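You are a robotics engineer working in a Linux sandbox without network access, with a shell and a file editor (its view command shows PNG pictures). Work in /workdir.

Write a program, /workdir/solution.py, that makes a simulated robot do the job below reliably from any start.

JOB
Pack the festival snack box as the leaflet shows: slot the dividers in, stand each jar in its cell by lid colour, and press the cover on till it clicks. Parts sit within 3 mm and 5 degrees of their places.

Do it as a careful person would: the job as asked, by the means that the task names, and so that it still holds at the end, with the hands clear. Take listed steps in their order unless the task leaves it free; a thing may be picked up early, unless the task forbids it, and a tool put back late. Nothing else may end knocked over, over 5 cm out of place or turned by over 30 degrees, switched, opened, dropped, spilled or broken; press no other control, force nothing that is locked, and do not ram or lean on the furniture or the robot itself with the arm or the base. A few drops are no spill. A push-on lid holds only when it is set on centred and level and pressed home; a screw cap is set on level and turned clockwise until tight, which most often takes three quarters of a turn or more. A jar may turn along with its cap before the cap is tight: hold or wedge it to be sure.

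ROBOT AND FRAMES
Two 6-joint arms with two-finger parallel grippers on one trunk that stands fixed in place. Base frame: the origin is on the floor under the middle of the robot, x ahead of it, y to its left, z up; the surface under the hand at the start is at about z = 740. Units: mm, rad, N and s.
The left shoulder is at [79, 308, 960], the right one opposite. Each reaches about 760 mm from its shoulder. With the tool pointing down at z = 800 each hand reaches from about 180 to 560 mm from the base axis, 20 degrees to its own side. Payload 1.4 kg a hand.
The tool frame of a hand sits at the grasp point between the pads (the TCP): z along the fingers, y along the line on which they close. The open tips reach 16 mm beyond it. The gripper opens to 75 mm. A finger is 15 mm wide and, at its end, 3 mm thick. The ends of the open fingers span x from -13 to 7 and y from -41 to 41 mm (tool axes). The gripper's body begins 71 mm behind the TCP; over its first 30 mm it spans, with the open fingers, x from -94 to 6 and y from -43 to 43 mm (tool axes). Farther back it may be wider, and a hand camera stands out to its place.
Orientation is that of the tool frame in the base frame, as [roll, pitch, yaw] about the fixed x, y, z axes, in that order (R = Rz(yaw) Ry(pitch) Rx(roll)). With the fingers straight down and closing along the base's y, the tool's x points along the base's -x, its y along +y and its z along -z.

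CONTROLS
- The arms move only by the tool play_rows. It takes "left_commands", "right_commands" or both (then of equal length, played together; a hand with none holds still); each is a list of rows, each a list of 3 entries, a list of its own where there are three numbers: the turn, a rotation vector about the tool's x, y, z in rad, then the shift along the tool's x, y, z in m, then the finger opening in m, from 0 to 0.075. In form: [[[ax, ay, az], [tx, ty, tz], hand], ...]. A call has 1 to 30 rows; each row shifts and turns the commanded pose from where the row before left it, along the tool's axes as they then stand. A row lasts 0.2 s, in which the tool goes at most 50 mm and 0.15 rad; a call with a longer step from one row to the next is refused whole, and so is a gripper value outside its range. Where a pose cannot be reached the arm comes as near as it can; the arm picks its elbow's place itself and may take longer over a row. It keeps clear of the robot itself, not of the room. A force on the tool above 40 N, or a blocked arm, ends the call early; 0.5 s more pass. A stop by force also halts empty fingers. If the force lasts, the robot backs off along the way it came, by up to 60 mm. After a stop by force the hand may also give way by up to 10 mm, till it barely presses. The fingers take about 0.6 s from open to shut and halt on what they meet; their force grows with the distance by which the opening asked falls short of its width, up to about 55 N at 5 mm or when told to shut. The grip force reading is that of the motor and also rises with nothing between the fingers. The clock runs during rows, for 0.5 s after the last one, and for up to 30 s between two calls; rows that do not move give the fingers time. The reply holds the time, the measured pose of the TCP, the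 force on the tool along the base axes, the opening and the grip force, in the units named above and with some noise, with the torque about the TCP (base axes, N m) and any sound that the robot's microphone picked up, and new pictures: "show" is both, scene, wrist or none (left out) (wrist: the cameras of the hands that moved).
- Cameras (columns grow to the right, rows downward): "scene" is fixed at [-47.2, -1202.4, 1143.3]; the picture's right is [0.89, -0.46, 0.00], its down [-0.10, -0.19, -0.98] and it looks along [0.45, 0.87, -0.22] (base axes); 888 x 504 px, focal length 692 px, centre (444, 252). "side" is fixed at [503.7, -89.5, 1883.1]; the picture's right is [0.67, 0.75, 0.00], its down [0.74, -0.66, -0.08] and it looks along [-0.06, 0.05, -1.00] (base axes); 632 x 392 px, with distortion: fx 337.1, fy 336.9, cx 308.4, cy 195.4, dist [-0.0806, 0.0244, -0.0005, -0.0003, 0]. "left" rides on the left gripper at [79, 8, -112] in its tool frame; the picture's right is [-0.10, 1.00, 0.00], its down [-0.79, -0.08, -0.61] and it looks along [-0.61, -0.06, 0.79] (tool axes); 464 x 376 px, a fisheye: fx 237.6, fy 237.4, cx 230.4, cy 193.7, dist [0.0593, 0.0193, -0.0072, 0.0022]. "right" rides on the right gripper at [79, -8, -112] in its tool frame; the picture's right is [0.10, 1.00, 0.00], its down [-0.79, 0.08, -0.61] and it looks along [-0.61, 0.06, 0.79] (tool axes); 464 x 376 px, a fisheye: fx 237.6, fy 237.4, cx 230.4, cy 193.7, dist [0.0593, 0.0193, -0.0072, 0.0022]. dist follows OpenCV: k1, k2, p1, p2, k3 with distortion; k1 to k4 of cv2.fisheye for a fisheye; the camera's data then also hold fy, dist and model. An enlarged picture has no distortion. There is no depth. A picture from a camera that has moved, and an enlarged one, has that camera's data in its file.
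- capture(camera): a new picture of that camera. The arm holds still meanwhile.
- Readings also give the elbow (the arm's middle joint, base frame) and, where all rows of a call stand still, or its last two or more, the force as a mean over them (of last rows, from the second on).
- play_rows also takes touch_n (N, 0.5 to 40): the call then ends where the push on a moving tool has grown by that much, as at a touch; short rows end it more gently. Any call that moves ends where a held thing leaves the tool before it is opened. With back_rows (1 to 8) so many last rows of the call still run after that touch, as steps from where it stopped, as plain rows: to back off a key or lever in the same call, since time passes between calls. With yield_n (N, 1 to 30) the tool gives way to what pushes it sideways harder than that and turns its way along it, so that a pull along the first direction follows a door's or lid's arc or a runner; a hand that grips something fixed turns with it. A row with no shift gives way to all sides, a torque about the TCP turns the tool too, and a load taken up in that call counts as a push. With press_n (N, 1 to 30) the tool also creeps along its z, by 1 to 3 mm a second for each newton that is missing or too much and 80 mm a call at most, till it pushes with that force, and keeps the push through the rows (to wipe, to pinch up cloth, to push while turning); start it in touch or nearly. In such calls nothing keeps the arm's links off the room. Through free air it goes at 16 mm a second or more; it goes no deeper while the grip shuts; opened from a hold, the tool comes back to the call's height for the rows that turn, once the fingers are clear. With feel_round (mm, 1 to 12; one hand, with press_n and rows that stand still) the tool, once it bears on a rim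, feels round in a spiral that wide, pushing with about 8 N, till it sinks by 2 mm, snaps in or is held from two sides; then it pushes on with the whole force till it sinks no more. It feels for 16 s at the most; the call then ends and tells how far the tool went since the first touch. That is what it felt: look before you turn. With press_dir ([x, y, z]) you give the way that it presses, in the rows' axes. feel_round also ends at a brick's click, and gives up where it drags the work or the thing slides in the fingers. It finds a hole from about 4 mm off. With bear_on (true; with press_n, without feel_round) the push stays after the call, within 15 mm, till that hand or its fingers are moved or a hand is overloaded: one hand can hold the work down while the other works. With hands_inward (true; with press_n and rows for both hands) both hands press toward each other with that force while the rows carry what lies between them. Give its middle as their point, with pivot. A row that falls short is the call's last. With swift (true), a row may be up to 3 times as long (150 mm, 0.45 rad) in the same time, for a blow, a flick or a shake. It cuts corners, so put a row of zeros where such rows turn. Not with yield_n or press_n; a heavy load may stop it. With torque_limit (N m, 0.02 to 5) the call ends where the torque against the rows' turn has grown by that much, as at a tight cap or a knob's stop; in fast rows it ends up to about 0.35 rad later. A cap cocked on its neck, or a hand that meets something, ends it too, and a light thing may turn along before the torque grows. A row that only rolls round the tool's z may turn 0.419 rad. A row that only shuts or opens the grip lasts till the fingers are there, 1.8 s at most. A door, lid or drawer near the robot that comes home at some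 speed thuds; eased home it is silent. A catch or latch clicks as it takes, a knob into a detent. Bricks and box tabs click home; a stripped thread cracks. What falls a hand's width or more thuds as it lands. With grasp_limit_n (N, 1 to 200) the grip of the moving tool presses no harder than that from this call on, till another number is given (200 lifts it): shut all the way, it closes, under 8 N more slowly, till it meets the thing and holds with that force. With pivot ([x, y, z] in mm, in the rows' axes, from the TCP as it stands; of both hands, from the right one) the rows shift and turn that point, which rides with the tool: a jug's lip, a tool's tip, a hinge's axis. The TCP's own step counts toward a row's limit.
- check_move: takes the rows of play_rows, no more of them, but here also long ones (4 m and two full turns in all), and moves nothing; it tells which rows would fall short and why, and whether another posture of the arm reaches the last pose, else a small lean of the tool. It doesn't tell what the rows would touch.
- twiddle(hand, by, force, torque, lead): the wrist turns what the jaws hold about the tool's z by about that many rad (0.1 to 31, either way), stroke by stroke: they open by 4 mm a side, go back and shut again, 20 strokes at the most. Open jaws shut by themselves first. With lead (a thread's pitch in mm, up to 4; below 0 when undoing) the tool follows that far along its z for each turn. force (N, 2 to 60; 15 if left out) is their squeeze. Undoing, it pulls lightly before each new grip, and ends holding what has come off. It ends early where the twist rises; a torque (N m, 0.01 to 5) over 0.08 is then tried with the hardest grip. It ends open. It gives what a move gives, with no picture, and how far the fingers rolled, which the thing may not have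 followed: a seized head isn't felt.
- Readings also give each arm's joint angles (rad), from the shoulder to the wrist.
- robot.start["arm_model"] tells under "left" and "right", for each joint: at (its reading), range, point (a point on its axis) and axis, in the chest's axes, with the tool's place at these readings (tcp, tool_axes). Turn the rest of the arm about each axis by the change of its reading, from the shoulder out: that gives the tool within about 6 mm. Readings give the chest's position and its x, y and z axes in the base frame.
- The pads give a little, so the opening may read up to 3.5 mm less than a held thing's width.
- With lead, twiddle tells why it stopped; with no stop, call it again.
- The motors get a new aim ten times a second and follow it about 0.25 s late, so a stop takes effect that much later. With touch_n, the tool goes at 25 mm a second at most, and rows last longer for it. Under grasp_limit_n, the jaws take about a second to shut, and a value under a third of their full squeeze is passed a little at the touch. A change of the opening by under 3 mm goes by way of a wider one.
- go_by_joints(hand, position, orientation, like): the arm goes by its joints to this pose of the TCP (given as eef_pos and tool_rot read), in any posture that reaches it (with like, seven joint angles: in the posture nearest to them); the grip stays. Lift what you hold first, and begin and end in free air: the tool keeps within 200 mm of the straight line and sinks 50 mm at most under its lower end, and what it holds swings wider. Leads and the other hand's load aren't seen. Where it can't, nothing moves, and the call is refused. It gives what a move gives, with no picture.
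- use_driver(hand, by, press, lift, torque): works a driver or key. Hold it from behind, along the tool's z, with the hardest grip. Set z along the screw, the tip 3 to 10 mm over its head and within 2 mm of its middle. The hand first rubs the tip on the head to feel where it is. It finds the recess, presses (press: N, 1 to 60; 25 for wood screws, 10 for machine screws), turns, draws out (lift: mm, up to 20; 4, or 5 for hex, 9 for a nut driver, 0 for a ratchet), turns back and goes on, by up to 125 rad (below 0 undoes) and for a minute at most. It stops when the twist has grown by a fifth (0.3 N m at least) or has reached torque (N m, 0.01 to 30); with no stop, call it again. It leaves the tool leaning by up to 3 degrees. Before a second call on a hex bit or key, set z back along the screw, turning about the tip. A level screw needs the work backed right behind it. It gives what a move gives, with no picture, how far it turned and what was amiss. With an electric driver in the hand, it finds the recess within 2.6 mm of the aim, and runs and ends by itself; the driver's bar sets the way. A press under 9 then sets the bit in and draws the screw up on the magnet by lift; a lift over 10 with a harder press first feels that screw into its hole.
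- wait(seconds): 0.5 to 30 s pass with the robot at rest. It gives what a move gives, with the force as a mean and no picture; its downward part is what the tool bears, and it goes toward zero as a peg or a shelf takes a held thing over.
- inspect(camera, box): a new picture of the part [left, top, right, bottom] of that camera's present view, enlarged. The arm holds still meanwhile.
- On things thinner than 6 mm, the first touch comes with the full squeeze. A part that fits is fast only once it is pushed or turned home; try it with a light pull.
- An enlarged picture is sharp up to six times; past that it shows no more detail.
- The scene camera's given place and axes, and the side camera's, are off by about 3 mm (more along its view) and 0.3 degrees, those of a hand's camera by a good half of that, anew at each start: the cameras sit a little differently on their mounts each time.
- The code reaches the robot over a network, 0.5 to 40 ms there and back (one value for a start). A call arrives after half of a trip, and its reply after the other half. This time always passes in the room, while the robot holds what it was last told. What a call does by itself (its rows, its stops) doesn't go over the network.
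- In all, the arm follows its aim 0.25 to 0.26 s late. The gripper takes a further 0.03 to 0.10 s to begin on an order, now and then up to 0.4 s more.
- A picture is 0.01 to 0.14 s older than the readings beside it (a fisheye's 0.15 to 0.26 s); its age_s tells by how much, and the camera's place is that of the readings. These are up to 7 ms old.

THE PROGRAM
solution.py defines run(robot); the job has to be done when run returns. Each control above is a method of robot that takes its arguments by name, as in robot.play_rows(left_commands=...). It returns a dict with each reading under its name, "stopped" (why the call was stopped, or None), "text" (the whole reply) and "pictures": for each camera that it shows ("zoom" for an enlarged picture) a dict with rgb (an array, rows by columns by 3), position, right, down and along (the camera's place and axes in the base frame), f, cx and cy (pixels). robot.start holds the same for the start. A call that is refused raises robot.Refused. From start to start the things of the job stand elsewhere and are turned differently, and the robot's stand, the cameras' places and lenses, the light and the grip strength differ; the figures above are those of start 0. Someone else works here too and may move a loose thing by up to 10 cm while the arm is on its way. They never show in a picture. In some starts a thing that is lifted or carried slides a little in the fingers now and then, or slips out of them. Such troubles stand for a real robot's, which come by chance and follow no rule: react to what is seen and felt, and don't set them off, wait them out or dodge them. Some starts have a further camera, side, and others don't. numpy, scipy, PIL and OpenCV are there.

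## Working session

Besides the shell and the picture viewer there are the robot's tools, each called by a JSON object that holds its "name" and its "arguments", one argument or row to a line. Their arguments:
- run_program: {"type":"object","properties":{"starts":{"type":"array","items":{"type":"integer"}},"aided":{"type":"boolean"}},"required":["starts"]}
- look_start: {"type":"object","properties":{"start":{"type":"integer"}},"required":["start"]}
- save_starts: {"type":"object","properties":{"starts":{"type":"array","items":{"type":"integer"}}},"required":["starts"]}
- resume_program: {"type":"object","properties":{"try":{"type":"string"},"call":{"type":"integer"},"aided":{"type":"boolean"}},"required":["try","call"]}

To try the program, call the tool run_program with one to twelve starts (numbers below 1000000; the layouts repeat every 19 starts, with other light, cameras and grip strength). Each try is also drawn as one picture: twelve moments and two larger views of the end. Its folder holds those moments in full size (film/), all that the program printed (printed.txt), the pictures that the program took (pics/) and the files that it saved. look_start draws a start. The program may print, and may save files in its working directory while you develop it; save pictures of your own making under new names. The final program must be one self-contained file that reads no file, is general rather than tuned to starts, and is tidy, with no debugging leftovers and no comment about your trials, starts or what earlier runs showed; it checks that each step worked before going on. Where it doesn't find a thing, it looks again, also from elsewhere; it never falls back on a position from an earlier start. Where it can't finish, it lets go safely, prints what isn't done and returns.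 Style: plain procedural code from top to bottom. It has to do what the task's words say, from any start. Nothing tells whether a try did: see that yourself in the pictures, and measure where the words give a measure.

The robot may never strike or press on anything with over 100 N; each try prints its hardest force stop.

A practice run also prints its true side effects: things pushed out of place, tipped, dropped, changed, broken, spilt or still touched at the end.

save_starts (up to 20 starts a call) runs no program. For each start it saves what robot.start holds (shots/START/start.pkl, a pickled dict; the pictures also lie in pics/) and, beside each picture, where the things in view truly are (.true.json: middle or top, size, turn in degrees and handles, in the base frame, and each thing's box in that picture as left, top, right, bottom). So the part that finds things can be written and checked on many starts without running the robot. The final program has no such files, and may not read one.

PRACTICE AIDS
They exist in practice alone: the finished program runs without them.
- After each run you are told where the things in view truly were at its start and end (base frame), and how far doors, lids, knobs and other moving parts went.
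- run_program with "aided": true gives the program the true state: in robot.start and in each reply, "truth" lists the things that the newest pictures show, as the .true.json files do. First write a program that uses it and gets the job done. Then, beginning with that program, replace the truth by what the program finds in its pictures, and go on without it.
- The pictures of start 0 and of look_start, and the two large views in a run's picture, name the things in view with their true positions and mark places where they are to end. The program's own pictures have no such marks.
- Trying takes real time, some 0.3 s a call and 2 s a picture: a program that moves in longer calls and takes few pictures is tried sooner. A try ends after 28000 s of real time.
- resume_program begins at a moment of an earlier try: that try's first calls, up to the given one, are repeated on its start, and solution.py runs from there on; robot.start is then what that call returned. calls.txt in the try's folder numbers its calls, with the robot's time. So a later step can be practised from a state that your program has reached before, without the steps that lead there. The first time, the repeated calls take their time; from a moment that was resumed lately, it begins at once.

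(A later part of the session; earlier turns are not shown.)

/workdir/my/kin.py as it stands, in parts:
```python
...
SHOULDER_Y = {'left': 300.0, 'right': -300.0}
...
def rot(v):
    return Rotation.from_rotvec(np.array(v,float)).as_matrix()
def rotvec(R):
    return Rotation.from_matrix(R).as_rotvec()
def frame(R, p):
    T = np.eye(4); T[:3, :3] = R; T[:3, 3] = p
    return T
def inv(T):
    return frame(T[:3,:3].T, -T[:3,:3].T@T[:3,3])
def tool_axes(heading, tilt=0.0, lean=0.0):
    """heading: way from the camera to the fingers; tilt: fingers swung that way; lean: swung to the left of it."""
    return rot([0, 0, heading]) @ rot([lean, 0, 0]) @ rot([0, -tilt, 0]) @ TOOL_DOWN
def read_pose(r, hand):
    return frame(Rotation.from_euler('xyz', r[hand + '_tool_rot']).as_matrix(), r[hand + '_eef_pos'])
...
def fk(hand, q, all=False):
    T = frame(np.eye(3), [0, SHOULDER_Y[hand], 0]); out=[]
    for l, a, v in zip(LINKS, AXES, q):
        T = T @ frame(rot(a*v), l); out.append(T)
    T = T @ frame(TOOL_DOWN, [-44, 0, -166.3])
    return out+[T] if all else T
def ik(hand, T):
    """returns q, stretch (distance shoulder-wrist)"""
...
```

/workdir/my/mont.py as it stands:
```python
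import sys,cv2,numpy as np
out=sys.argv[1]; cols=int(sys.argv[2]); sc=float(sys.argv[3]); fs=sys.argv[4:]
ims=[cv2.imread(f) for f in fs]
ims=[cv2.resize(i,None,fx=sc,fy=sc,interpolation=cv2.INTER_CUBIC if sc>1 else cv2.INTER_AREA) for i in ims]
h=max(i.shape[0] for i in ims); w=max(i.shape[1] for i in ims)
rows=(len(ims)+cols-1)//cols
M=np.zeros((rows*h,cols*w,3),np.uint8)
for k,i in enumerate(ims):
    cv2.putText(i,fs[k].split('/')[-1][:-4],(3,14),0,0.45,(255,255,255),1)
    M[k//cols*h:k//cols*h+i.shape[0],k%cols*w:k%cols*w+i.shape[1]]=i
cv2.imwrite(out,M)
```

```bash
cd /workdir; sed -e 's/ w 7.*//' -e 's/left //' runs/003_start8/printed.txt | head -88; ls runs/003_start8/pics runs/003_start8 | grep -v json | tr '\n' ' '
```

```text
zero 0.8 cmd [270.9  39.2 970.4] err [-0.1  0.   0. ] dq [-0.02 -0.01  0.01 -0.   -0.   -0.04] F [0.3, -0.2, -0.2]
zero 1.6 cmd [270.9  39.2 970.4] err [-0.1  0.   0. ] dq [-0.02 -0.01  0.01 -0.   -0.   -0.04] F [-0.9, -0.2, 0.1]
zero 2.3 cmd [270.9  39.2 970.4] err [-0.1  0.   0. ] dq [-0.02 -0.01  0.01 -0.   -0.   -0.04] F [-0.2, 0.5, 0.9]
clock: 2.3
left_eef_pos: [270.8, 39.2, 970.4]
left_tool_rot: [-3.14, 0.012, 3.126]
left_force: [-0.2, 0.5, 0.9]
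left_mean force: [-0.19, 0.0, -0.21]
left_wrist_torque: [0.01, -0.03, -0.01]
left_width: 75.1
left_grasp_force: 0.0
left_joint angles: [0.803, 0.349, 0.0, 1.449, 1.333, 1.58, 0.787]
left_elbow: [137.0, 221.2, 1208.1]
right_eef_pos: [235.2, -492.9, 965.4]
right_tool_rot: [-3.14, 0.0, 3.128]
right_force: [0.9, -0.1, -0.2]
right_mean force: [0.05, 0.11, -0.22]
right_wrist_torque: [-0.01, -0.02, 0.0]
right_width: 75.1
right_grasp_force: 0.1
right_joint angles: [-0.723, 0.079, 0.0, 1.803, 1.26, 1.571, -0.709]
right_elbow: [89.8, -327.0, 1223.0]
joints allow a turn about the tool's z of: [2.967, -1.222]
chest position: [0.2, 0.0, 960.1]
chest axes: [[1.0, 0.0, 0.0], [0.0, 1.0, 0.0], [0.0, 0.0, 1.0]]
go 5.3 cmd [467.  50. 862.] err [-8.2  4.1  3.7] dq [-0.31 -1.4   1.45  0.99  0.9   1.21] F [-2.9, 1.7, 0.3]
zero 6.0 cmd [467.  50. 862.] err [-6.3  3.2  3.9] dq [-0.33 -1.42  1.49  0.45  0.95  0.84] F [-3.4, 1.2, 0.1]
zero 6.7 cmd [467.  50. 862.] err [-6.2  3.2  4. ] dq [-0.32 -1.41  1.44  0.48  0.94  0.83] F [-2.2, 1.7, 0.0]
zero 7.4 cmd [467.  50. 862.] err [-6.1  3.2  4. ] dq [-0.31 -1.39  1.41  0.5   0.94  0.82] F [-2.4, 0.9, -0.2]
ax0 8.2 cmd [468.5  50.  862. ] err [-6.2  2.7  5.2] dq [-0.38 -1.7   1.71  0.22  0.95  0.77] F [-3.3, 1.7, -0.9]
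ax0 8.9 cmd [470.  50. 862.] err [-5.5  1.3  6.8] dq [-0.48 -1.74  1.45  0.24  0.99  0.86] F [-3.3, 2.1, 0.4]
ax0 9.6 cmd [471.5  50.  862. ] err [-4.9  0.8  5.9] dq [-0.49 -1.64  1.5  -0.03  0.99  0.82] F [-4.0, 2.6, -0.6]
ax0 10.4 cmd [473.  50. 862.] err [-3.6 -0.1  6.8] dq [-0.51 -1.7   1.46 -0.33  1.02  0.83] F [-3.5, 1.8, -1.3]
ax0 11.1 cmd [474.5  50.  862. ] err [-1.3 -2.1  7.7] dq [-0.58 -1.46  0.9  -0.47  1.06  0.88] F [-4.4, 1.3, -1.0]
ax0 11.8 cmd [473.  50. 862.] err [ 0.2 -2.   7.7] dq [-0.47 -1.14  0.34 -0.24  1.03  0.78] F [-2.3, 1.3, -0.4]
ax0 12.5 cmd [471.5  50.  862. ] err [ 1.6 -2.   7.7] dq [-0.39 -0.83 -0.2  -0.01  1.    0.7 ] F [-0.6, 0.5, -0.4]
ax0 13.2 cmd [470.  50. 862.] err [ 3.1 -2.   7.7] dq [-0.29 -0.5  -0.77  0.24  0.98  0.61] F [-0.4, 0.4, 0.0]
ax0 13.9 cmd [468.5  50.  862. ] err [ 3.3 -1.7  6.9] dq [-0.24 -0.28 -0.99  0.41  0.95  0.57] F [1.7, -1.3, 0.5]
ax0 14.7 cmd [467.  50. 862.] err [ 2.5 -0.4  4.7] dq [-0.15 -0.12 -0.82  0.47  0.9   0.49] F [2.3, -1.5, 0.6]
ax0 15.4 cmd [465.5  50.  862. ] err [2.  0.7 2.2] dq [-0.06  0.34 -1.1   0.86  0.81  0.3 ] F [2.0, -0.4, -0.5]
ax0 16.1 cmd [464.  50. 862.] err [ 0.8  1.4 -0.6] dq [-0.09  0.6  -0.96  0.93  0.91  0.34] F [2.6, -0.9, 1.5]
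ax0 16.8 cmd [462.5  50.  862. ] err [ 0.5  2.1 -3.3] dq [-0.01  0.93 -0.93  0.91  0.77  0.16] F [2.8, -2.5, 0.7]
ax0 17.5 cmd [464.  50. 862.] err [-0.8  2.2 -3.3] dq [-0.08  0.58 -0.33  0.6   0.8   0.23] F [0.8, -0.6, 1.3]
ax0 18.2 cmd [465.5  50.  862. ] err [-2.   2.7 -3.2] dq [-0.11  0.26  0.2   0.39  0.84  0.36] F [0.9, -0.1, 0.5]
ax0 18.9 cmd [467.  50. 862.] err [-3.3  2.9 -3.3] dq [-0.17 -0.04  0.74  0.15  0.86  0.42] F [-1.5, 0.3, -0.6]
ax1 19.6 cmd [467.   51.5 862. ] err [-3.   2.  -3.2] dq [-0.25  0.14  0.41  0.3   0.91  0.6 ] F [0.2, 0.6, -0.5]
ax1 20.4 cmd [467.  53. 862.] err [-2.8  0.8 -3.2] dq [-0.36  0.34  0.07  0.45  0.95  0.71] F [0.4, -0.9, 0.0]
ax1 21.1 cmd [467.   54.5 862. ] err [-2.7 -0.5 -3.2] dq [-0.49  0.53 -0.26  0.59  0.99  0.83] F [1.9, -1.2, 0.5]
ax1 21.8 cmd [467.  56. 862.] err [-2.6 -1.8 -3.2] dq [-0.62  0.72 -0.58  0.73  1.02  0.96] F [1.4, -1.8, 0.5]
ax1 22.5 cmd [467.   57.5 862. ] err [-1.4 -0.9 -3. ] dq [-0.47  0.84 -0.85  0.86  1.06  0.87] F [2.4, -1.8, 0.5]
ax1 23.2 cmd [467.  56. 862.] err [-1.5  0.7 -3.3] dq [-0.29  0.63 -0.41  0.63  0.93  0.64] F [1.3, -1.2, -0.1]
ax1 23.9 cmd [467.   54.5 862. ] err [-1.6  2.1 -3.3] dq [-0.15  0.43 -0.06  0.48  0.89  0.51] F [1.2, -1.4, -0.6]
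ax1 24.6 cmd [467.  53. 862.] err [-1.8  2.7 -3.4] dq [-0.1   0.31  0.16  0.37  0.84  0.35] F [0.5, 0.4, -0.7]
ax1 25.3 cmd [467.   51.5 862. ] err [-2.1  3.7 -3.4] dq [-0.01  0.11  0.5   0.23  0.81  0.27] F [0.6, 0.7, -0.5]
ax1 26.0 cmd [467.  50. 862.] err [-2.4  4.5 -3.2] dq [ 0.03 -0.06  0.76  0.15  0.83  0.11] F [-0.8, 0.7, -1.0]
ax1 26.8 cmd [467.   48.5 862. ] err [-2.4  5.7 -3.2] dq [ 0.16 -0.22  1.04  0.03  0.79 -0.  ] F [-1.7, 1.0, -0.5]
ax1 27.5 cmd [467.  47. 862.] err [-1.6  6.4 -2.4] dq [ 0.27 -0.43  1.24 -0.19  0.76 -0.12] F [-2.8, 1.1, -0.1]
ax1 28.2 cmd [467.   45.5 862. ] err [-0.5  7.  -1. ] dq [ 0.4  -0.71  1.43 -0.45  0.75 -0.24] F [-2.4, 2.1, -0.2]
ax1 28.9 cmd [467.  47. 862.] err [-0.5  5.5 -0.9] dq [ 0.24 -0.51  1.06 -0.28  0.79 -0.1 ] F [-0.7, 0.8, -0.7]
ax1 29.6 cmd [467.   48.5 862. ] err [-0.4  4.1 -0.9] dq [ 0.11 -0.3   0.7  -0.13  0.83  0.03] F [-0.6, 1.4, 0.0]
ax1 30.3 cmd [467.  50. 862.] err [-0.3  2.7 -0.8] dq [-0.03 -0.09  0.32  0.05  0.87  0.17] F [0.3, 0.4, -0.4]
ax2 31.0 cmd [467.   50.  863.5] err [-0.2  2.8 -2.2] dq [-0.01 -0.02  0.52 -0.22  0.87  0.15] F [-0.7, -0.3, -1.0]
ax2 31.7 cmd [467.  50. 865.] err [-0.2  2.8 -3.7] dq [ 0.03  0.16  0.53 -0.31  0.74  0.11] F [-1.4, 0.3, 0.3]
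ax2 32.4 cmd [467.   50.  866.5] err [-0.1  2.8 -5. ] dq [ 0.05  0.06  1.03 -0.88  0.68  0.09] F [-1.6, 1.1, -0.7]
ax2 33.1 cmd [467.  50. 868.] err [-0.6  2.7 -6.5] dq [-0.03  0.16  1.19 -1.02  0.81  0.17] F [-1.4, 0.6, -0.2]
ax2 33.9 cmd [467.   50.  869.5] err [-1.3  3.5 -7.8] dq [ 0.01  0.14  1.51 -1.15  0.79  0.13] F [-1.2, 1.1, -1.2]
ax2 34.6 cmd [467.  50. 868.] err [-1.3  3.5 -6.3] dq [ 0.01  0.07  1.28 -0.85  0.79  0.13] F [-1.7, 1.4, -0.6]
ax2 35.3 cmd [467.   50.  866.5] err [-1.2  3.5 -4.8] dq [ 0.02  0.03  1.01 -0.54  0.79  0.12] F [-0.9, 1.3, 0.0]
ax2 36.0 cmd [467.  50. 865.] err [-1.2  3.5 -3.3] dq [ 0.02 -0.04  0.78 -0.24  0.79  0.12] F [-1.1, 0.6, 0.0]
ax2 36.7 cmd [467.   50.  863.5] err [-1.2  3.5 -1.8] dq [ 0.02 -0.11  0.56  0.05  0.79  0.12] F [-0.4, 0.8, -0.5]
ax2 37.4 cmd [467.  50. 862.] err [-1.3  3.2 -0.3] dq [-0.02 -0.16  0.3   0.36  0.8   0.16] F [0.3, -1.0, 0.1]
ax2 38.1 cmd [467.   50.  860.5] err [-1.3  3.3  1.1] dq [-0.01 -0.25  0.12  0.63  0.8   0.15] F [-0.7, -0.5, 0.2]
ax2 38.8 cmd [467.  50. 859.] err [-1.   3.1  2.6] dq [ 0.03 -0.3  -0.13  0.87  0.67  0.11] F [-0.4, 0.6, 0.1]
ax2 39.5 cmd [467.   50.  857.5] err [-0.3  2.7  3.9] dq [ 0.03 -0.28 -0.45  1.05  0.68  0.11] F [0.1, -0.5, -0.2]
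ax2 40.2 cmd [467.  50. 859.] err [-0.2  2.6  2.4] dq [ 0.03 -0.17 -0.3   0.79  0.68  0.11] F [0.8, 0.1, 0.3]
ax2 41.0 cmd [467.   50.  860.5] err [-0.3  2.6  1. ] dq [ 0.02 -0.12 -0.06  0.5   0.68  0.12] F [0.9, -0.6, 0.6]
ax2 41.7 cmd [467.  50. 862.] err [-0.3  2.6 -0.5] dq [ 0.02 -0.05  0.16  0.21  0.68  0.12] F [-0.5, -0.1, 0.2]
yaw 42.4 cmd [467.  50. 862.] err [-0.3  2.6 -0.5] dq [ 0.03 -0.05  0.17  0.19  0.51 -0.44] F [0.5, 0.2, 0.2]
yaw 43.1 cmd [467.  50. 862.] err [-0.3  2.6 -0.5] dq [-0.02 -0.04  0.16  0.2   0.55 -0.88] F [0.8, -0.7, 0.1]
yaw 43.8 cmd [467.  50. 862.] err [-0.6  2.1 -0.4] dq [-0.01 -0.05  0.15  0.21  0.33 -0.83] F [-0.6, 1.2, -0.3]
yaw 44.5 cmd [467.  50. 862.] err [-0.6  2.1 -0.4] dq [ 0.03 -0.06  0.16  0.2   0.22 -0.82] F [0.1, 0.0, 0.0]
yaw 45.2 cmd [467.  50. 862.] err [-0.6  1.9 -0.4] dq [ 0.07 -0.05  0.14  0.19 -0.   -0.97] F [-0.5, -1.0, -0.9]
yaw 45.9 cmd [467.  50. 862.] err [-0.7  1.8 -0.3] dq [ 0.04 -0.05  0.12  0.23  0.21 -0.28] F [0.4, 0.8, 0.7]
yaw 46.6 cmd [467.  50. 862.] err [-0.6  2.  -0.3] dq [ 0.1  -0.06  0.14  0.22  0.21  0.1 ] F [0.8, -0.4, 0.2]
yaw 47.4 cmd [467.  50. 862.] err [-0.5  2.1 -0.3] dq [ 0.07 -0.04  0.1   0.26  0.45  0.51] F [0.1, 0.7, 0.5]
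yaw 48.1 cmd [467.  50. 862.] err [-0.6  2.  -0.3] dq [ 0.05 -0.05  0.11  0.26  0.58  0.91] F [-1.2, 0.7, -0.1]
yaw 48.8 cmd [467.  50. 862.] err [-0.2  2.6 -0.3] dq [ 0.08 -0.03  0.09  0.27  0.73  0.83] F [0.2, -0.5, -0.7]
yaw 49.5 cmd [467.  50. 862.] err [-0.4  2.3 -0.3] dq [-0.01 -0.03  0.09  0.28  0.89  0.97] F [0.3, -0.1, 0.1]
runs/003_start8: calls.txt film film.png log.pkl pics printed.txt solution.py  runs/003_start8/pics: 000_left.png 000_right.png 000_scene.png 000_side.png 001_zoom.png 002_zoom.png 003_zoom.png 004_zoom.png 005_zoom.png 006_zoom.png 010_zoom.png 089_zoom.png 092_zoom.png 094_zoom.png 096_zoom.png 098_zoom.png 101_zoom.png 103_zoom.png 104_zoom.png 107_zoom.png 109_zoom.png 112_zoom.png 114_zoom.png 
```

```bash
cd /workdir && P=runs/003_start8/pics; python3 my/mont.py my/a.png 4 1 $P/{089,092,094,096,098,101,103,104}_zoom.png;  python3 my/mont.py my/b.png 2 0.8 $P/{107,109,112,114}_zoom.png; python3 my/mont.py my/c.png 2 1.3 $P/00{1,2,5,6}_zoom.png
```

```text
(no output)
```

View /workdir/my/a.png

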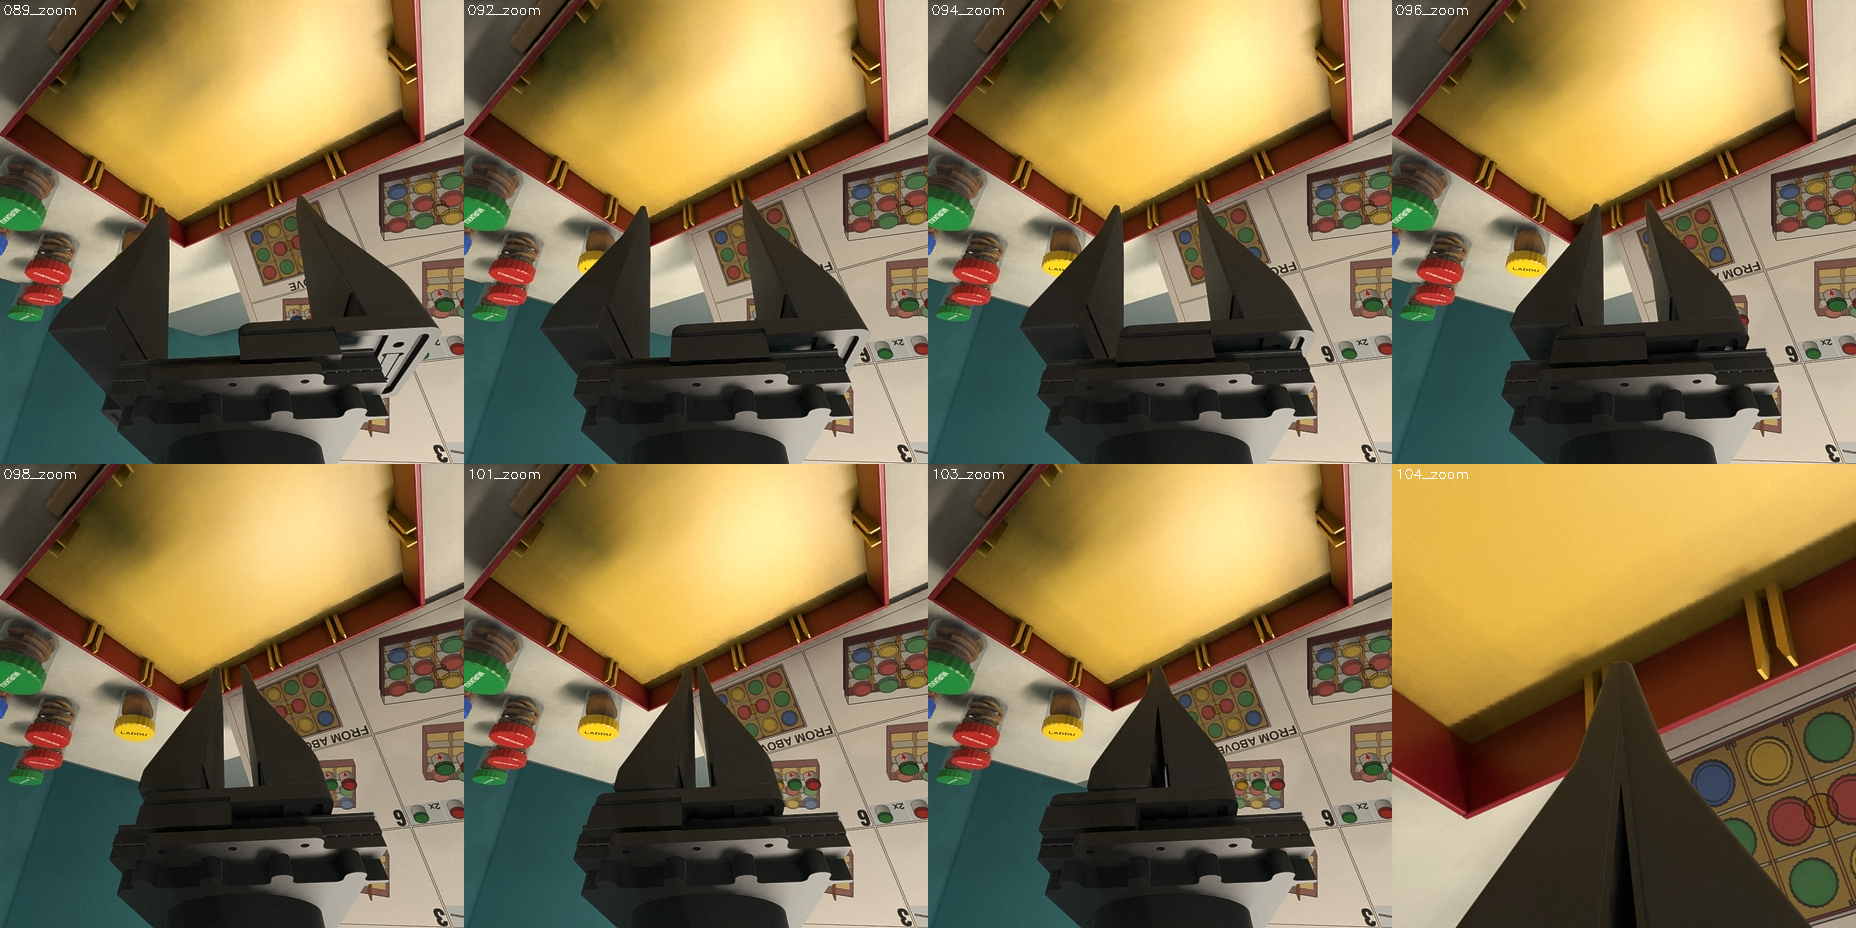

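View /workdir/my/b.png

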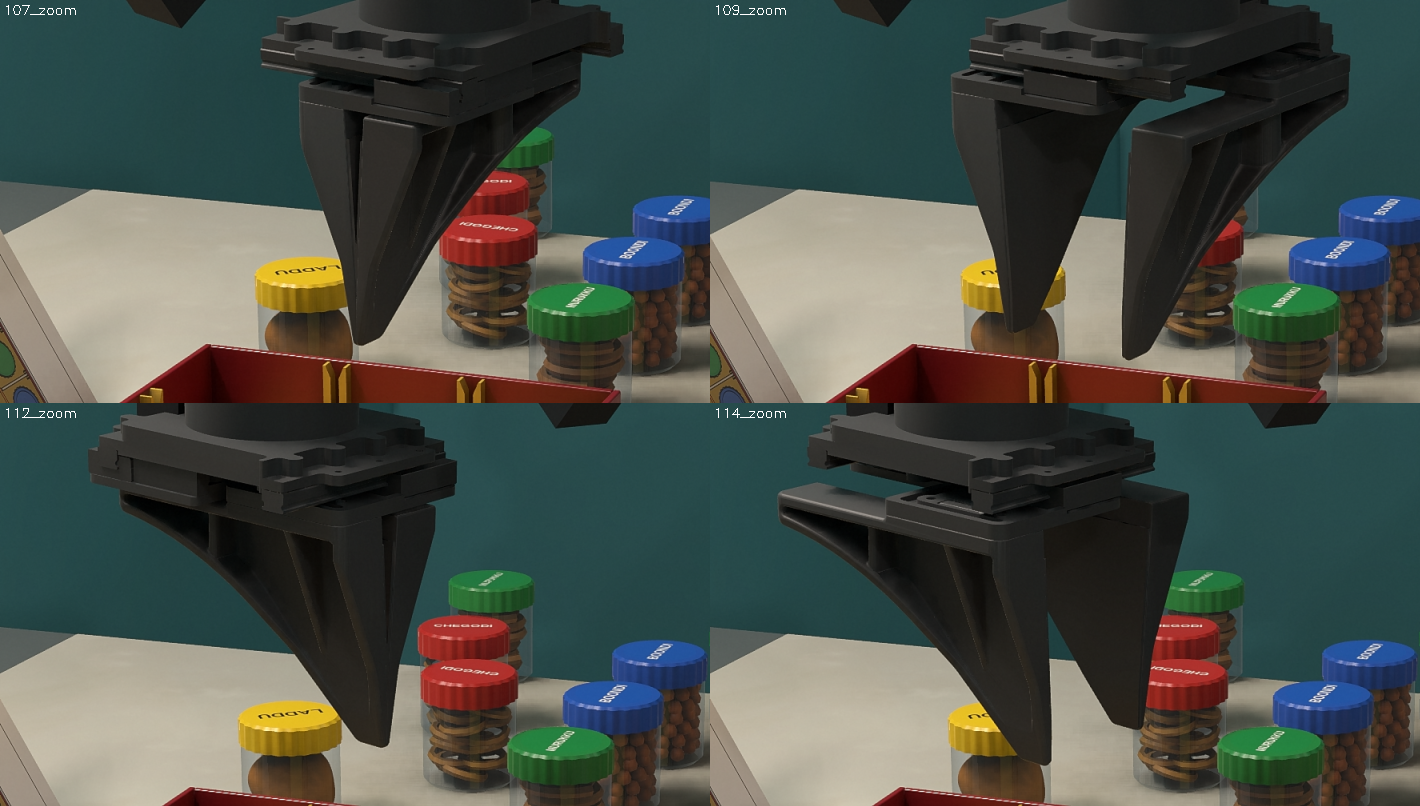

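View /workdir/my/c.png

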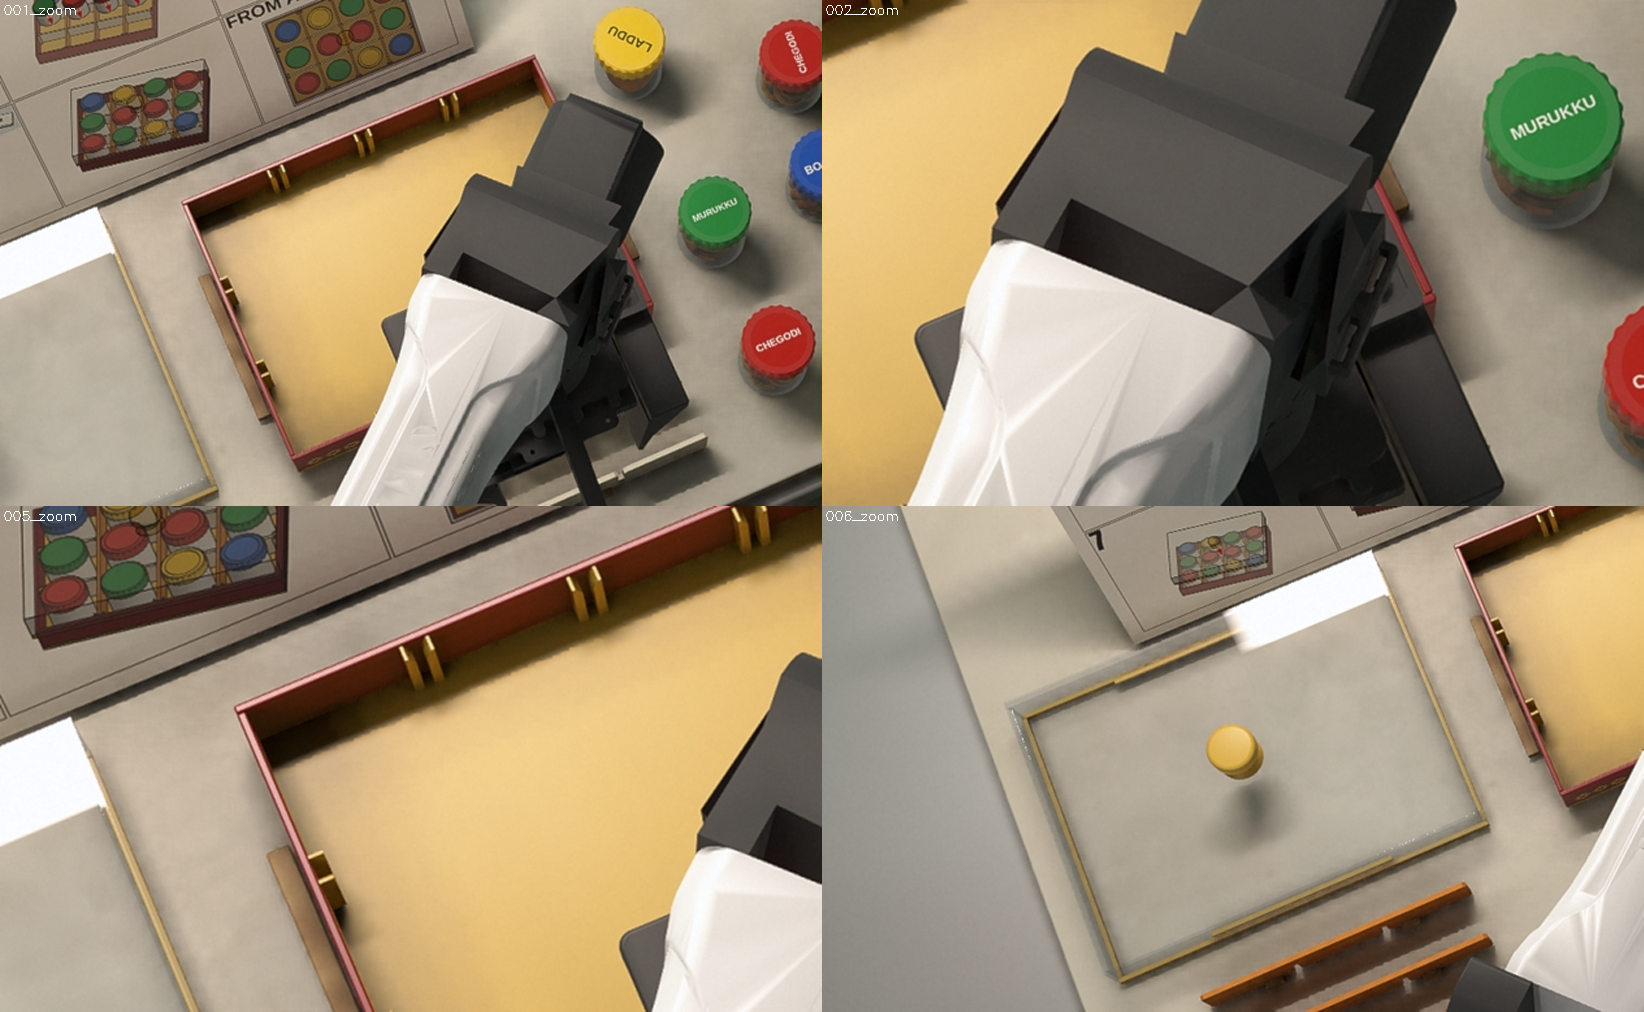

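```bash
cd /workdir
cat > my/mv1.py <<'E'
import pickle,time
np.set_printoptions(precision=2,suppress=True,linewidth=200)
LOG=[]
ARM={}
def init(robot):
    for h in ('left','right'):
        T=read_pose(robot.start,h)
        ARM[h]=dict(cmd=T,q=ik(h,T)[0],gap=74.9,band=np.radians([.42,1.3,1.2,.8,.85,.83]),bias=np.zeros(6),T=T)
def play(robot,hand,qs,hold=0,tag='',**kw):
    a=ARM[hand];rows=[]
    for q in qs:
        D=inv(a['cmd'])@fk(hand,q);rv=rotvec(D[:3,:3])
        n=int(max(1,np.ceil(np.linalg.norm(D[:3,3])/48),np.ceil(np.linalg.norm(rv)/.145)));P=np.eye(4)
        for i in range(1,n+1):
            N=frame(rot(rv*i/n),D[:3,3]*i/n);S=inv(P)@N;P=N
            rows.append([rotvec(S[:3,:3]).tolist(),(S[:3,3]/1000).tolist(),a['gap']/1000])
        a['cmd']=fk(hand,q)
    rows+=[[[0,0,0],[0,0,0],a['gap']/1000]]*hold
    for i in range(0,len(rows),30):
        r=robot.play_rows(**{hand+'_commands':rows[i:i+30]},**kw)
        if r['stopped']: print('STOP',r['text']);break
    q0=a['q']
    a['T']=read_pose(r,hand);a['q']=ik(hand,a['T'])[0]
    LOG.append(dict(kind='move',hand=hand,qc=qs[-1],q=a['q'],q0=q0,r={k:v for k,v in r.items() if k not in('pictures','truth')},tag=tag))
    return r
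def go(robot,hand,T,step=25,tries=4,tag=''):
    a=ARM[hand];A=a['T'];D=inv(A)@T;rv=rotvec(D[:3,:3])
    n=int(max(2,np.ceil(1.5*np.linalg.norm(D[:3,3])/step),np.ceil(1.5*np.linalg.norm(rv)/.13)))
    s=np.linspace(0,1,n+1);s=s*s*(3-2*s)
    Q=np.array([ik(hand,A@frame(rot(rv*t),D[:3,3]*t))[0] for t in s])
    r=play(robot,hand,Q[1:]+np.sign(np.diff(Q,axis=0))*a['band']+a['bias'],hold=1,tag='go')
    for k in range(tries+1):
        e=Q[-1]-a['q']
        print(tag,hand,k,r['clock'],'err',a['T'][:3,3]-T[:3,3],'e',np.degrees(e),'lead',np.degrees(LOG[-1]['qc']-a['q']),round(ik(hand,T)[1]))
        if k==tries: break
        lead=LOG[-1]['qc']-a['q']-a['bias']
        need=np.abs(e)>np.radians([.04,.04,.05,.08,.1,.12])
        push=np.where(np.sign(lead)==np.sign(e),np.maximum(np.abs(lead),.8*a['band']),.8*a['band'])
        r=play(robot,hand,[Q[-1]+a['bias']+need*np.sign(e)*push],hold=1,tag='fix')
    return r
def zoom(robot,cam,box,tag=''):
    r=robot.inspect(camera=cam,box=[int(b) for b in box])
    LOG.append(dict(kind='pic',cam=cam,pic=r['pictures']['zoom'],truth=r.get('truth'),tag=tag,q=ARM[cam]['q'].copy() if cam in ARM else None))
    return r['pictures']['zoom']
def fixed_zoom(robot,cam,P,half,tag=''):
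    c=robot.start['pictures'][cam]; d=np.array(P)-c['position']; z=d@c['along']
    x,y=d@c['right']/z,d@c['down']/z
    k=1+c['dist'][0]*(x*x+y*y) if 'dist' in c else 1
    u,v=c['cx']+c['f']*x*k,c['cy']+c['f']*y*k; h=half*c['f']/z
    H,W=c['rgb'].shape[:2]
    return zoom(robot,cam,[max(0,u-h),max(0,v-h*.6),min(W,u+h),min(H,v+h*.6)],tag)
def save():
    pickle.dump(LOG,open('log.pkl','wb'))
E
cat > my/e2.py <<'E'
def run(robot):
    init(robot)
    L=[t['centre'] for t in robot.start['truth'] if t['name']=='long divider']
    B=np.array([min(l[0] for l in L)+175,L[0][1],752.])
    park={'left':frame(tool_axes(.9),[200,480,980]),'right':frame(tool_axes(-.9),[200,-480,980])}
    r=robot.check_move(left_commands=[[[0,0,0],[0,0,0],.07]]);print({k:v for k,v in r.items() if k!='truth'})
    r=robot.check_move(left_commands=[[[0,0,0],[-.1,0,0],.07],[[0,0,0],[-.5,0,0],.07]]);print({k:v for k,v in r.items() if k!='truth'})
    for h in park:
        T=park[h]
        r=robot.go_by_joints(hand=h,position=T[:3,3].tolist(),orientation=Rotation.from_matrix(T[:3,:3]).as_euler('xyz').tolist())
        a=ARM[h];a['cmd']=T;a['T']=read_pose(r,h);a['q']=ik(h,a['T'])[0]
        print(r['text'],np.degrees(ik(h,T)[0]-a['q']))
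    for cam in ('side','scene'):
        fixed_zoom(robot,cam,B+[-50,0,20],250 if cam=='side' else 200,'box')
        for dx in(-60,60):
            for dy in(-80,80): fixed_zoom(robot,cam,B+[dx,dy,20],130 if cam=='side' else 80,'box')
        fixed_zoom(robot,cam,B+[15,290,30],220,'cover')
    rng=np.random.default_rng(1)
    for h in park:
        n=0
        while n<22:
            p=B+[rng.uniform(-110,50),rng.uniform(-110,110),rng.uniform(95,200)]
            az=np.arctan2(p[1]-SHOULDER_Y[h],p[0]-60)
            T=frame(tool_axes(az+rng.uniform(-1.3,1.3),rng.uniform(0,.6),rng.uniform(-.1,.1)),p)
            q,d=ik(h,T)
            aim=T[:3,3]+(T[:3,:3]@[-.5,0,.86])*(p[2]-770)/-(T[:3,:3]@[-.5,0,.86])[2]
            if d>508 or q[3]>-.1 or np.linalg.norm((aim-B)[:2])>110: continue
            n+=1
            go(robot,h,T,tries=3,tag=str(n))
            zoom(robot,h,[92,30,372,310],'cal')
        go(robot,h,park[h],tries=0)
    save()
E
cat my/kin.py my/mv1.py my/e2.py > solution.py
```

```text
(no output)
```

{"name": "run_program", "arguments": {
  "starts": [8,12],
  "aided": true
}}

```text
start 8: the program ran to its end; ended at 267 s after 241 calls; force stops 0; side effects: none; picture: runs/004_start8/film.png
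truly, at the start (base frame, mm): long divider middle [292.0, 50.0, 766.0], turned -90.0 degrees; long divider middle [330.0, 50.0, 766.0], turned -90.0 degrees; short divider middle [282.0, 330.0, 766.0], turned -90.0 degrees; short divider middle [317.0, 330.0, 766.0], turned -90.0 degrees; short divider middle [352.0, 330.0, 766.0], turned -90.0 degrees; boondi jar middle [412.0, -275.0, 778.0], turned -90.0 degrees; laddu jar middle [535.0, -124.0, 778.0], turned 39.0 degrees; murukku jar middle [322.0, -200.0, 778.0], turned -90.0 degrees; chegodi jar middle [515.0, -289.0, 778.0], turned -163.0 degrees; murukku jar middle [412.0, -125.0, 778.0], turned -90.0 degrees; chegodi jar middle [298.0, -369.0, 778.0], turned -105.0 degrees; chegodi jar middle [485.0, -214.0, 778.0], turned -5.0 degrees; murukku jar middle [383.0, -344.0, 778.0], turned -98.0 degrees; chegodi jar middle [322.0, -125.0, 778.0], turned -90.0 degrees; murukku jar middle [534.0, -383.0, 778.0], turned -90.0 degrees; laddu jar middle [276.0, -287.0, 778.0], turned 65.0 degrees
truly, at the end (base frame, mm): long divider middle [292.0, 50.0, 766.0], turned -90.0 degrees; long divider middle [330.0, 50.0, 766.0], turned -90.0 degrees; short divider middle [282.0, 330.0, 766.0], turned -90.0 degrees; short divider middle [317.0, 330.0, 766.0], turned -90.0 degrees; short divider middle [352.0, 330.0, 766.0], turned -90.0 degrees; boondi jar middle [412.0, -275.0, 778.0], turned -90.0 degrees; laddu jar middle [535.0, -124.0, 778.0], turned 39.0 degrees; murukku jar middle [322.0, -200.0, 778.0], turned -90.0 degrees; chegodi jar middle [515.0, -289.0, 778.0], turned -163.0 degrees; murukku jar middle [412.0, -125.0, 778.0], turned -90.0 degrees; chegodi jar middle [298.0, -369.0, 778.0], turned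 -105.0 degrees; chegodi jar middle [485.0, -214.0, 778.0], turned -5.0 degrees; murukku jar middle [383.0, -344.0, 778.0], turned -98.0 degrees; chegodi jar middle [322.0, -125.0, 778.0], turned -90.0 degrees; murukku jar middle [534.0, -383.0, 778.0], turned -90.0 degrees; laddu jar middle [276.0, -287.0, 778.0], turned 65.0 degrees
-0.86] e [ 0.01 -0.01 -0.14 -0.14  0.06  0.1 ] lead [ 0.53  1.77 -1.6  -0.14 -0.97  0.77] 466
18 right 2 235.8 err [3.3  1.27 4.14] e [ 0.13 -0.    0.84 -0.21  0.09  0.23] lead [ 0.13 -0.   -0.76 -0.85  0.09  0.23] 466
18 right 3 236.7 err [1.2  0.77 2.14] e [0.02 0.11 0.24 0.02 0.05 0.02] lead [ 0.35  0.11  1.2  -0.83  0.05  0.68] 466
19 right 0 241.8 err [-0.86 -0.92  3.08] e [ 0.1   1.21 -1.64  0.77 -0.14  0.17] lead [-0.32  2.51 -2.84  1.57  0.71  1.  ] 505
19 right 1 242.8 err [-0.26  1.88 -0.32] e [-0.2  -0.49  0.87 -0.45 -0.03 -0.25] lead [ 0.14  2.02 -1.97  1.12 -0.71  0.75] 505
19 right 2 243.7 err [-1.96 -1.62 -4.02] e [ 0.08  0.11 -1.13  0.4  -0.1  -0.08] lead [-0.26 -0.93 -0.17 -0.24 -0.1  -0.74] 505
19 right 3 244.6 err [-3.26  0.38 -4.72] e [-0.18  0.01 -1.09  0.39 -0.14 -0.19] lead [ 0.16  1.05 -2.05  1.03 -0.14 -0.19] 505
20 right 0 246.1 err [-4.33 -1.25 -7.78] e [-0.28 -0.2  -1.54  0.74  0.13 -0.12] lead [ 0.14 -1.5  -0.34  1.54 -0.72 -0.95] 489
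20 right 1 247.0 err [-5.43 -4.35 -6.48] e [-0.01 -0.34 -1.08 -0.34 -0.01 -0.01] lead [-0.35 -1.84 -2.04  1.2   0.67 -0.01] 489
20 right 2 247.9 err [2.07 2.45 1.52] e [-0.11  0.02  0.38  0.33  0.1  -0.01] lead [-0.11 -1.81 -1.66 -0.31  0.1  -0.01] 489
20 right 3 248.9 err [-3.53 -3.05 -5.48] e [ 0.04 -0.01 -1.36  0.36 -0.08 -0.04] lead [-0.3  -0.01 -0.4   1.    0.6  -0.04] 489
21 right 0 252.5 err [2.16 1.48 2.2 ] e [ 0.05  0.23  0.1   0.43  0.08 -0.03] lead [ 0.47  1.53 -1.1   1.23 -0.77 -0.86] 504
21 right 1 253.4 err [-1.84 -2.72 -0.2 ] e [ 0.06  0.21 -0.49 -0.41 -0.03  0.07] lead [ 0.53  1.75  0.47  0.82 -0.03  0.07] 504
21 right 2 254.3 err [-1.14  1.18 -2.  ] e [-0.18 -0.69  0.84 -0.47 -0.03  0.11] lead [ 0.35  1.06 -0.12 -1.11 -0.03  0.11] 504
21 right 3 255.2 err [ 0.26 -1.72 -5.5 ] e [ 0.15 -0.38 -0.56  0.34  0.04  0.09] lead [-0.19 -1.42  0.4  -0.77  0.04  0.09] 504
22 right 0 257.4 err [-3.4  -3.02 -4.53] e [ 0.05 -0.06 -0.94  0.16 -0.15  0.05] lead [-0.37 -1.36  0.26 -0.64 -1.    0.88] 405
22 right 1 258.3 err [-3.3  -1.22 -3.43] e [-0.22 -0.07 -0.67  0.11  0.08  0.08] lead [ 0.12 -1.43 -1.63  0.75 -0.91  0.08] 405
22 right 2 259.2 err [1.   0.38 0.67] e [ 0.04 -0.04  0.21 -0.03  0.05  0.02] lead [-0.3  -1.47 -1.42  0.73  0.05  0.02] 405
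22 right 3 260.1 err [-3.6  -2.42 -2.23] e [-0.08  0.15 -0.72 -0.14 -0.02  0.06] lead [-0.08 -1.32  0.24 -0.14 -0.02  0.06] 405
 right 0 267.4 err [-2.1 -0.6 -2.4] e [ 0.37 -0.25 -0.37  0.17  0.1  -0.34] lead [-0.05  1.05 -1.57  0.97 -0.75  0.49] 362

start 12: the program ran to its end; ended at 272 s after 240 calls; force stops 0; side effects: none; picture: runs/004_start12/film.png
truly, at the start (base frame, mm): long divider middle [342.0, 50.0, 766.0], turned -90.0 degrees; long divider middle [380.0, 50.0, 766.0], turned -90.0 degrees; short divider middle [332.0, 330.0, 766.0], turned -90.0 degrees; short divider middle [367.0, 330.0, 766.0], turned -90.0 degrees; short divider middle [402.0, 330.0, 766.0], turned -90.0 degrees; boondi jar middle [462.0, -275.0, 778.0], turned -90.0 degrees; laddu jar middle [631.0, -121.0, 778.0], turned -120.0 degrees; murukku jar middle [382.0, -191.0, 778.0], turned 62.0 degrees; chegodi jar middle [624.0, -291.0, 778.0], turned 38.0 degrees; murukku jar middle [462.0, -125.0, 778.0], turned -90.0 degrees; chegodi jar middle [327.0, -353.0, 778.0], turned 101.0 degrees; chegodi jar middle [594.0, -192.0, 778.0], turned 22.0 degrees; murukku jar middle [473.0, -339.0, 778.0], turned 82.0 degrees; chegodi jar middle [372.0, -125.0, 778.0], turned -90.0 degrees; murukku jar middle [598.0, -370.0, 778.0], turned 159.0 degrees; laddu jar middle [404.0, -300.0, 778.0], turned -96.0 degrees
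truly, at the end (base frame, mm): long divider middle [342.0, 50.0, 766.0], turned -90.0 degrees; long divider middle [380.0, 50.0, 766.0], turned -90.0 degrees; short divider middle [332.0, 330.0, 766.0], turned -90.0 degrees; short divider middle [367.0, 330.0, 766.0], turned -90.0 degrees; short divider middle [402.0, 330.0, 766.0], turned -90.0 degrees; boondi jar middle [462.0, -275.0, 778.0], turned -90.0 degrees; laddu jar middle [631.0, -121.0, 778.0], turned -120.0 degrees; murukku jar middle [382.0, -191.0, 778.0], turned 62.0 degrees; chegodi jar middle [624.0, -291.0, 778.0], turned 38.0 degrees; murukku jar middle [462.0, -125.0, 778.0], turned -90.0 degrees; chegodi jar middle [327.0, -353.0, 778.0], turned 101.0 degrees; chegodi jar middle [594.0, -192.0, 778.0], turned 22.0 degrees; murukku jar middle [473.0, -339.0, 778.0], turned 82.0 degrees; chegodi jar middle [372.0, -125.0, 778.0], turned -90.0 degrees; murukku jar middle [598.0, -370.0, 778.0], turned 159.0 degrees; laddu jar middle [404.0, -300.0, 778.0], turned -96.0 degrees
58] e [ 0.29  0.03 -0.43  0.07 -0.08 -0.06] lead [-0.04 -1.01 -1.39  0.71  0.6  -0.06] 499
18 right 2 239.2 err [0.82 0.92 0.82] e [-0.02  0.02  0.16  0.12  0.01  0.03] lead [ 0.32  0.02 -1.23  0.12  0.01  0.03] 499
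18 right 3 240.2 err [ 0.62 -0.98 -0.08] e [ 0.09 -0.17  0.27 -0.23  0.13 -0.03] lead [ 0.09 -0.17  1.23  0.41  0.13 -0.03] 499
19 right 0 243.3 err [-1.45 -1.83 -4.62] e [ 0.08 -0.4  -0.3  -0.06  0.04  0.  ] lead [-0.34 -1.7   0.9  -0.86  0.89 -0.83] 390
19 right 1 244.2 err [0.95 1.77 0.78] e [-0.17 -0.17  0.39 -0.01  0.13  0.04] lead [ 0.17 -1.88 -0.57 -0.01  0.13  0.04] 390
19 right 2 245.1 err [ 2.15 -0.63  1.38] e [ 0.32 -0.03  0.27 -0.01 -0.24  0.01] lead [-0.02 -1.9   1.23 -0.01  0.44  0.01] 390
19 right 3 246.0 err [-0.45 -0.83 -1.42] e [ 0.1  -0.12 -0.11 -0.05 -0.1  -0.01] lead [ 0.43 -0.12  1.13 -0.05 -0.78 -0.01] 390
20 right 0 247.7 err [-1.67 -1.   -0.14] e [ 0.    0.11 -0.04 -0.48 -0.15 -0.12] lead [ 0.42  1.41  1.16 -1.28 -1.   -0.95] 367
20 right 1 248.6 err [ 0.03 -1.8  -0.94] e [ 0.15 -0.01 -0.14 -0.06  0.09  0.04] lead [ 0.15  1.4  -0.14 -1.34 -0.91  0.04] 367
20 right 2 249.6 err [0.73 0.8  1.36] e [-0.01  0.02  0.26 -0.13 -0.03 -0.04] lead [ 0.33  0.02 -0.7  -0.13 -0.03 -0.04] 367
20 right 3 250.5 err [1.13 0.1  1.06] e [ 0.09 -0.02  0.27 -0.15 -0.03 -0.03] lead [ 0.09 -0.02  1.23 -0.79 -0.03 -0.03] 367
21 right 0 253.6 err [2.26 1.19 3.34] e [ 0.06  0.33  0.03  0.45 -0.13 -0.01] lead [-0.36  1.63 -1.17  1.25  0.72  0.82] 493
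21 right 1 254.5 err [-3.74  0.49 -1.96] e [-0.24 -0.18 -0.03 -0.6  -0.09 -0.15] lead [ 0.1   1.45 -0.03  0.65 -0.77 -0.15] 493
21 right 2 255.4 err [-1.64 -0.81 -0.36] e [ 0.02 -0.09  0.13 -0.53 -0.1  -0.01] lead [-0.32 -1.13  0.13 -1.17 -0.1  -0.67] 493
21 right 3 256.4 err [-0.34  0.69 -3.96] e [-0.07  0.02 -0.94  0.96 -0.06 -0.02] lead [-0.07 -1.11  0.02 -0.22 -0.74 -0.02] 493
22 right 0 260.8 err [ 0.18 -0.36  2.48] e [ 0.01  0.56 -0.47  0.24  0.11  0.01] lead [ 0.43  1.86 -1.67  1.04 -0.74 -0.82] 498
22 right 1 261.7 err [-0.02 -0.06  0.18] e [ 0.03  0.08 -0.11  0.07 -0.08  0.02] lead [ 0.03  1.94 -1.79  1.1   0.6   0.02] 498
22 right 2 262.6 err [1.88 1.34 0.28] e [ 0.02 -0.4   0.8  -0.07 -0.02 -0.  ] lead [ 0.02  1.54 -0.99 -0.07 -0.02 -0.  ] 498
22 right 3 263.5 err [-0.22 -0.36 -1.42] e [ 0.02 -0.3   0.25 -0.23 -0.    0.05] lead [ 0.02 -1.34  1.21 -0.23 -0.    0.05] 498
 right 0 271.7 err [-2.3  0.2 -2.7] e [ 0.18 -0.24 -0.48  0.1   0.27 -0.26] lead [-0.24  1.06 -1.68  0.9  -0.58  0.57] 362
```

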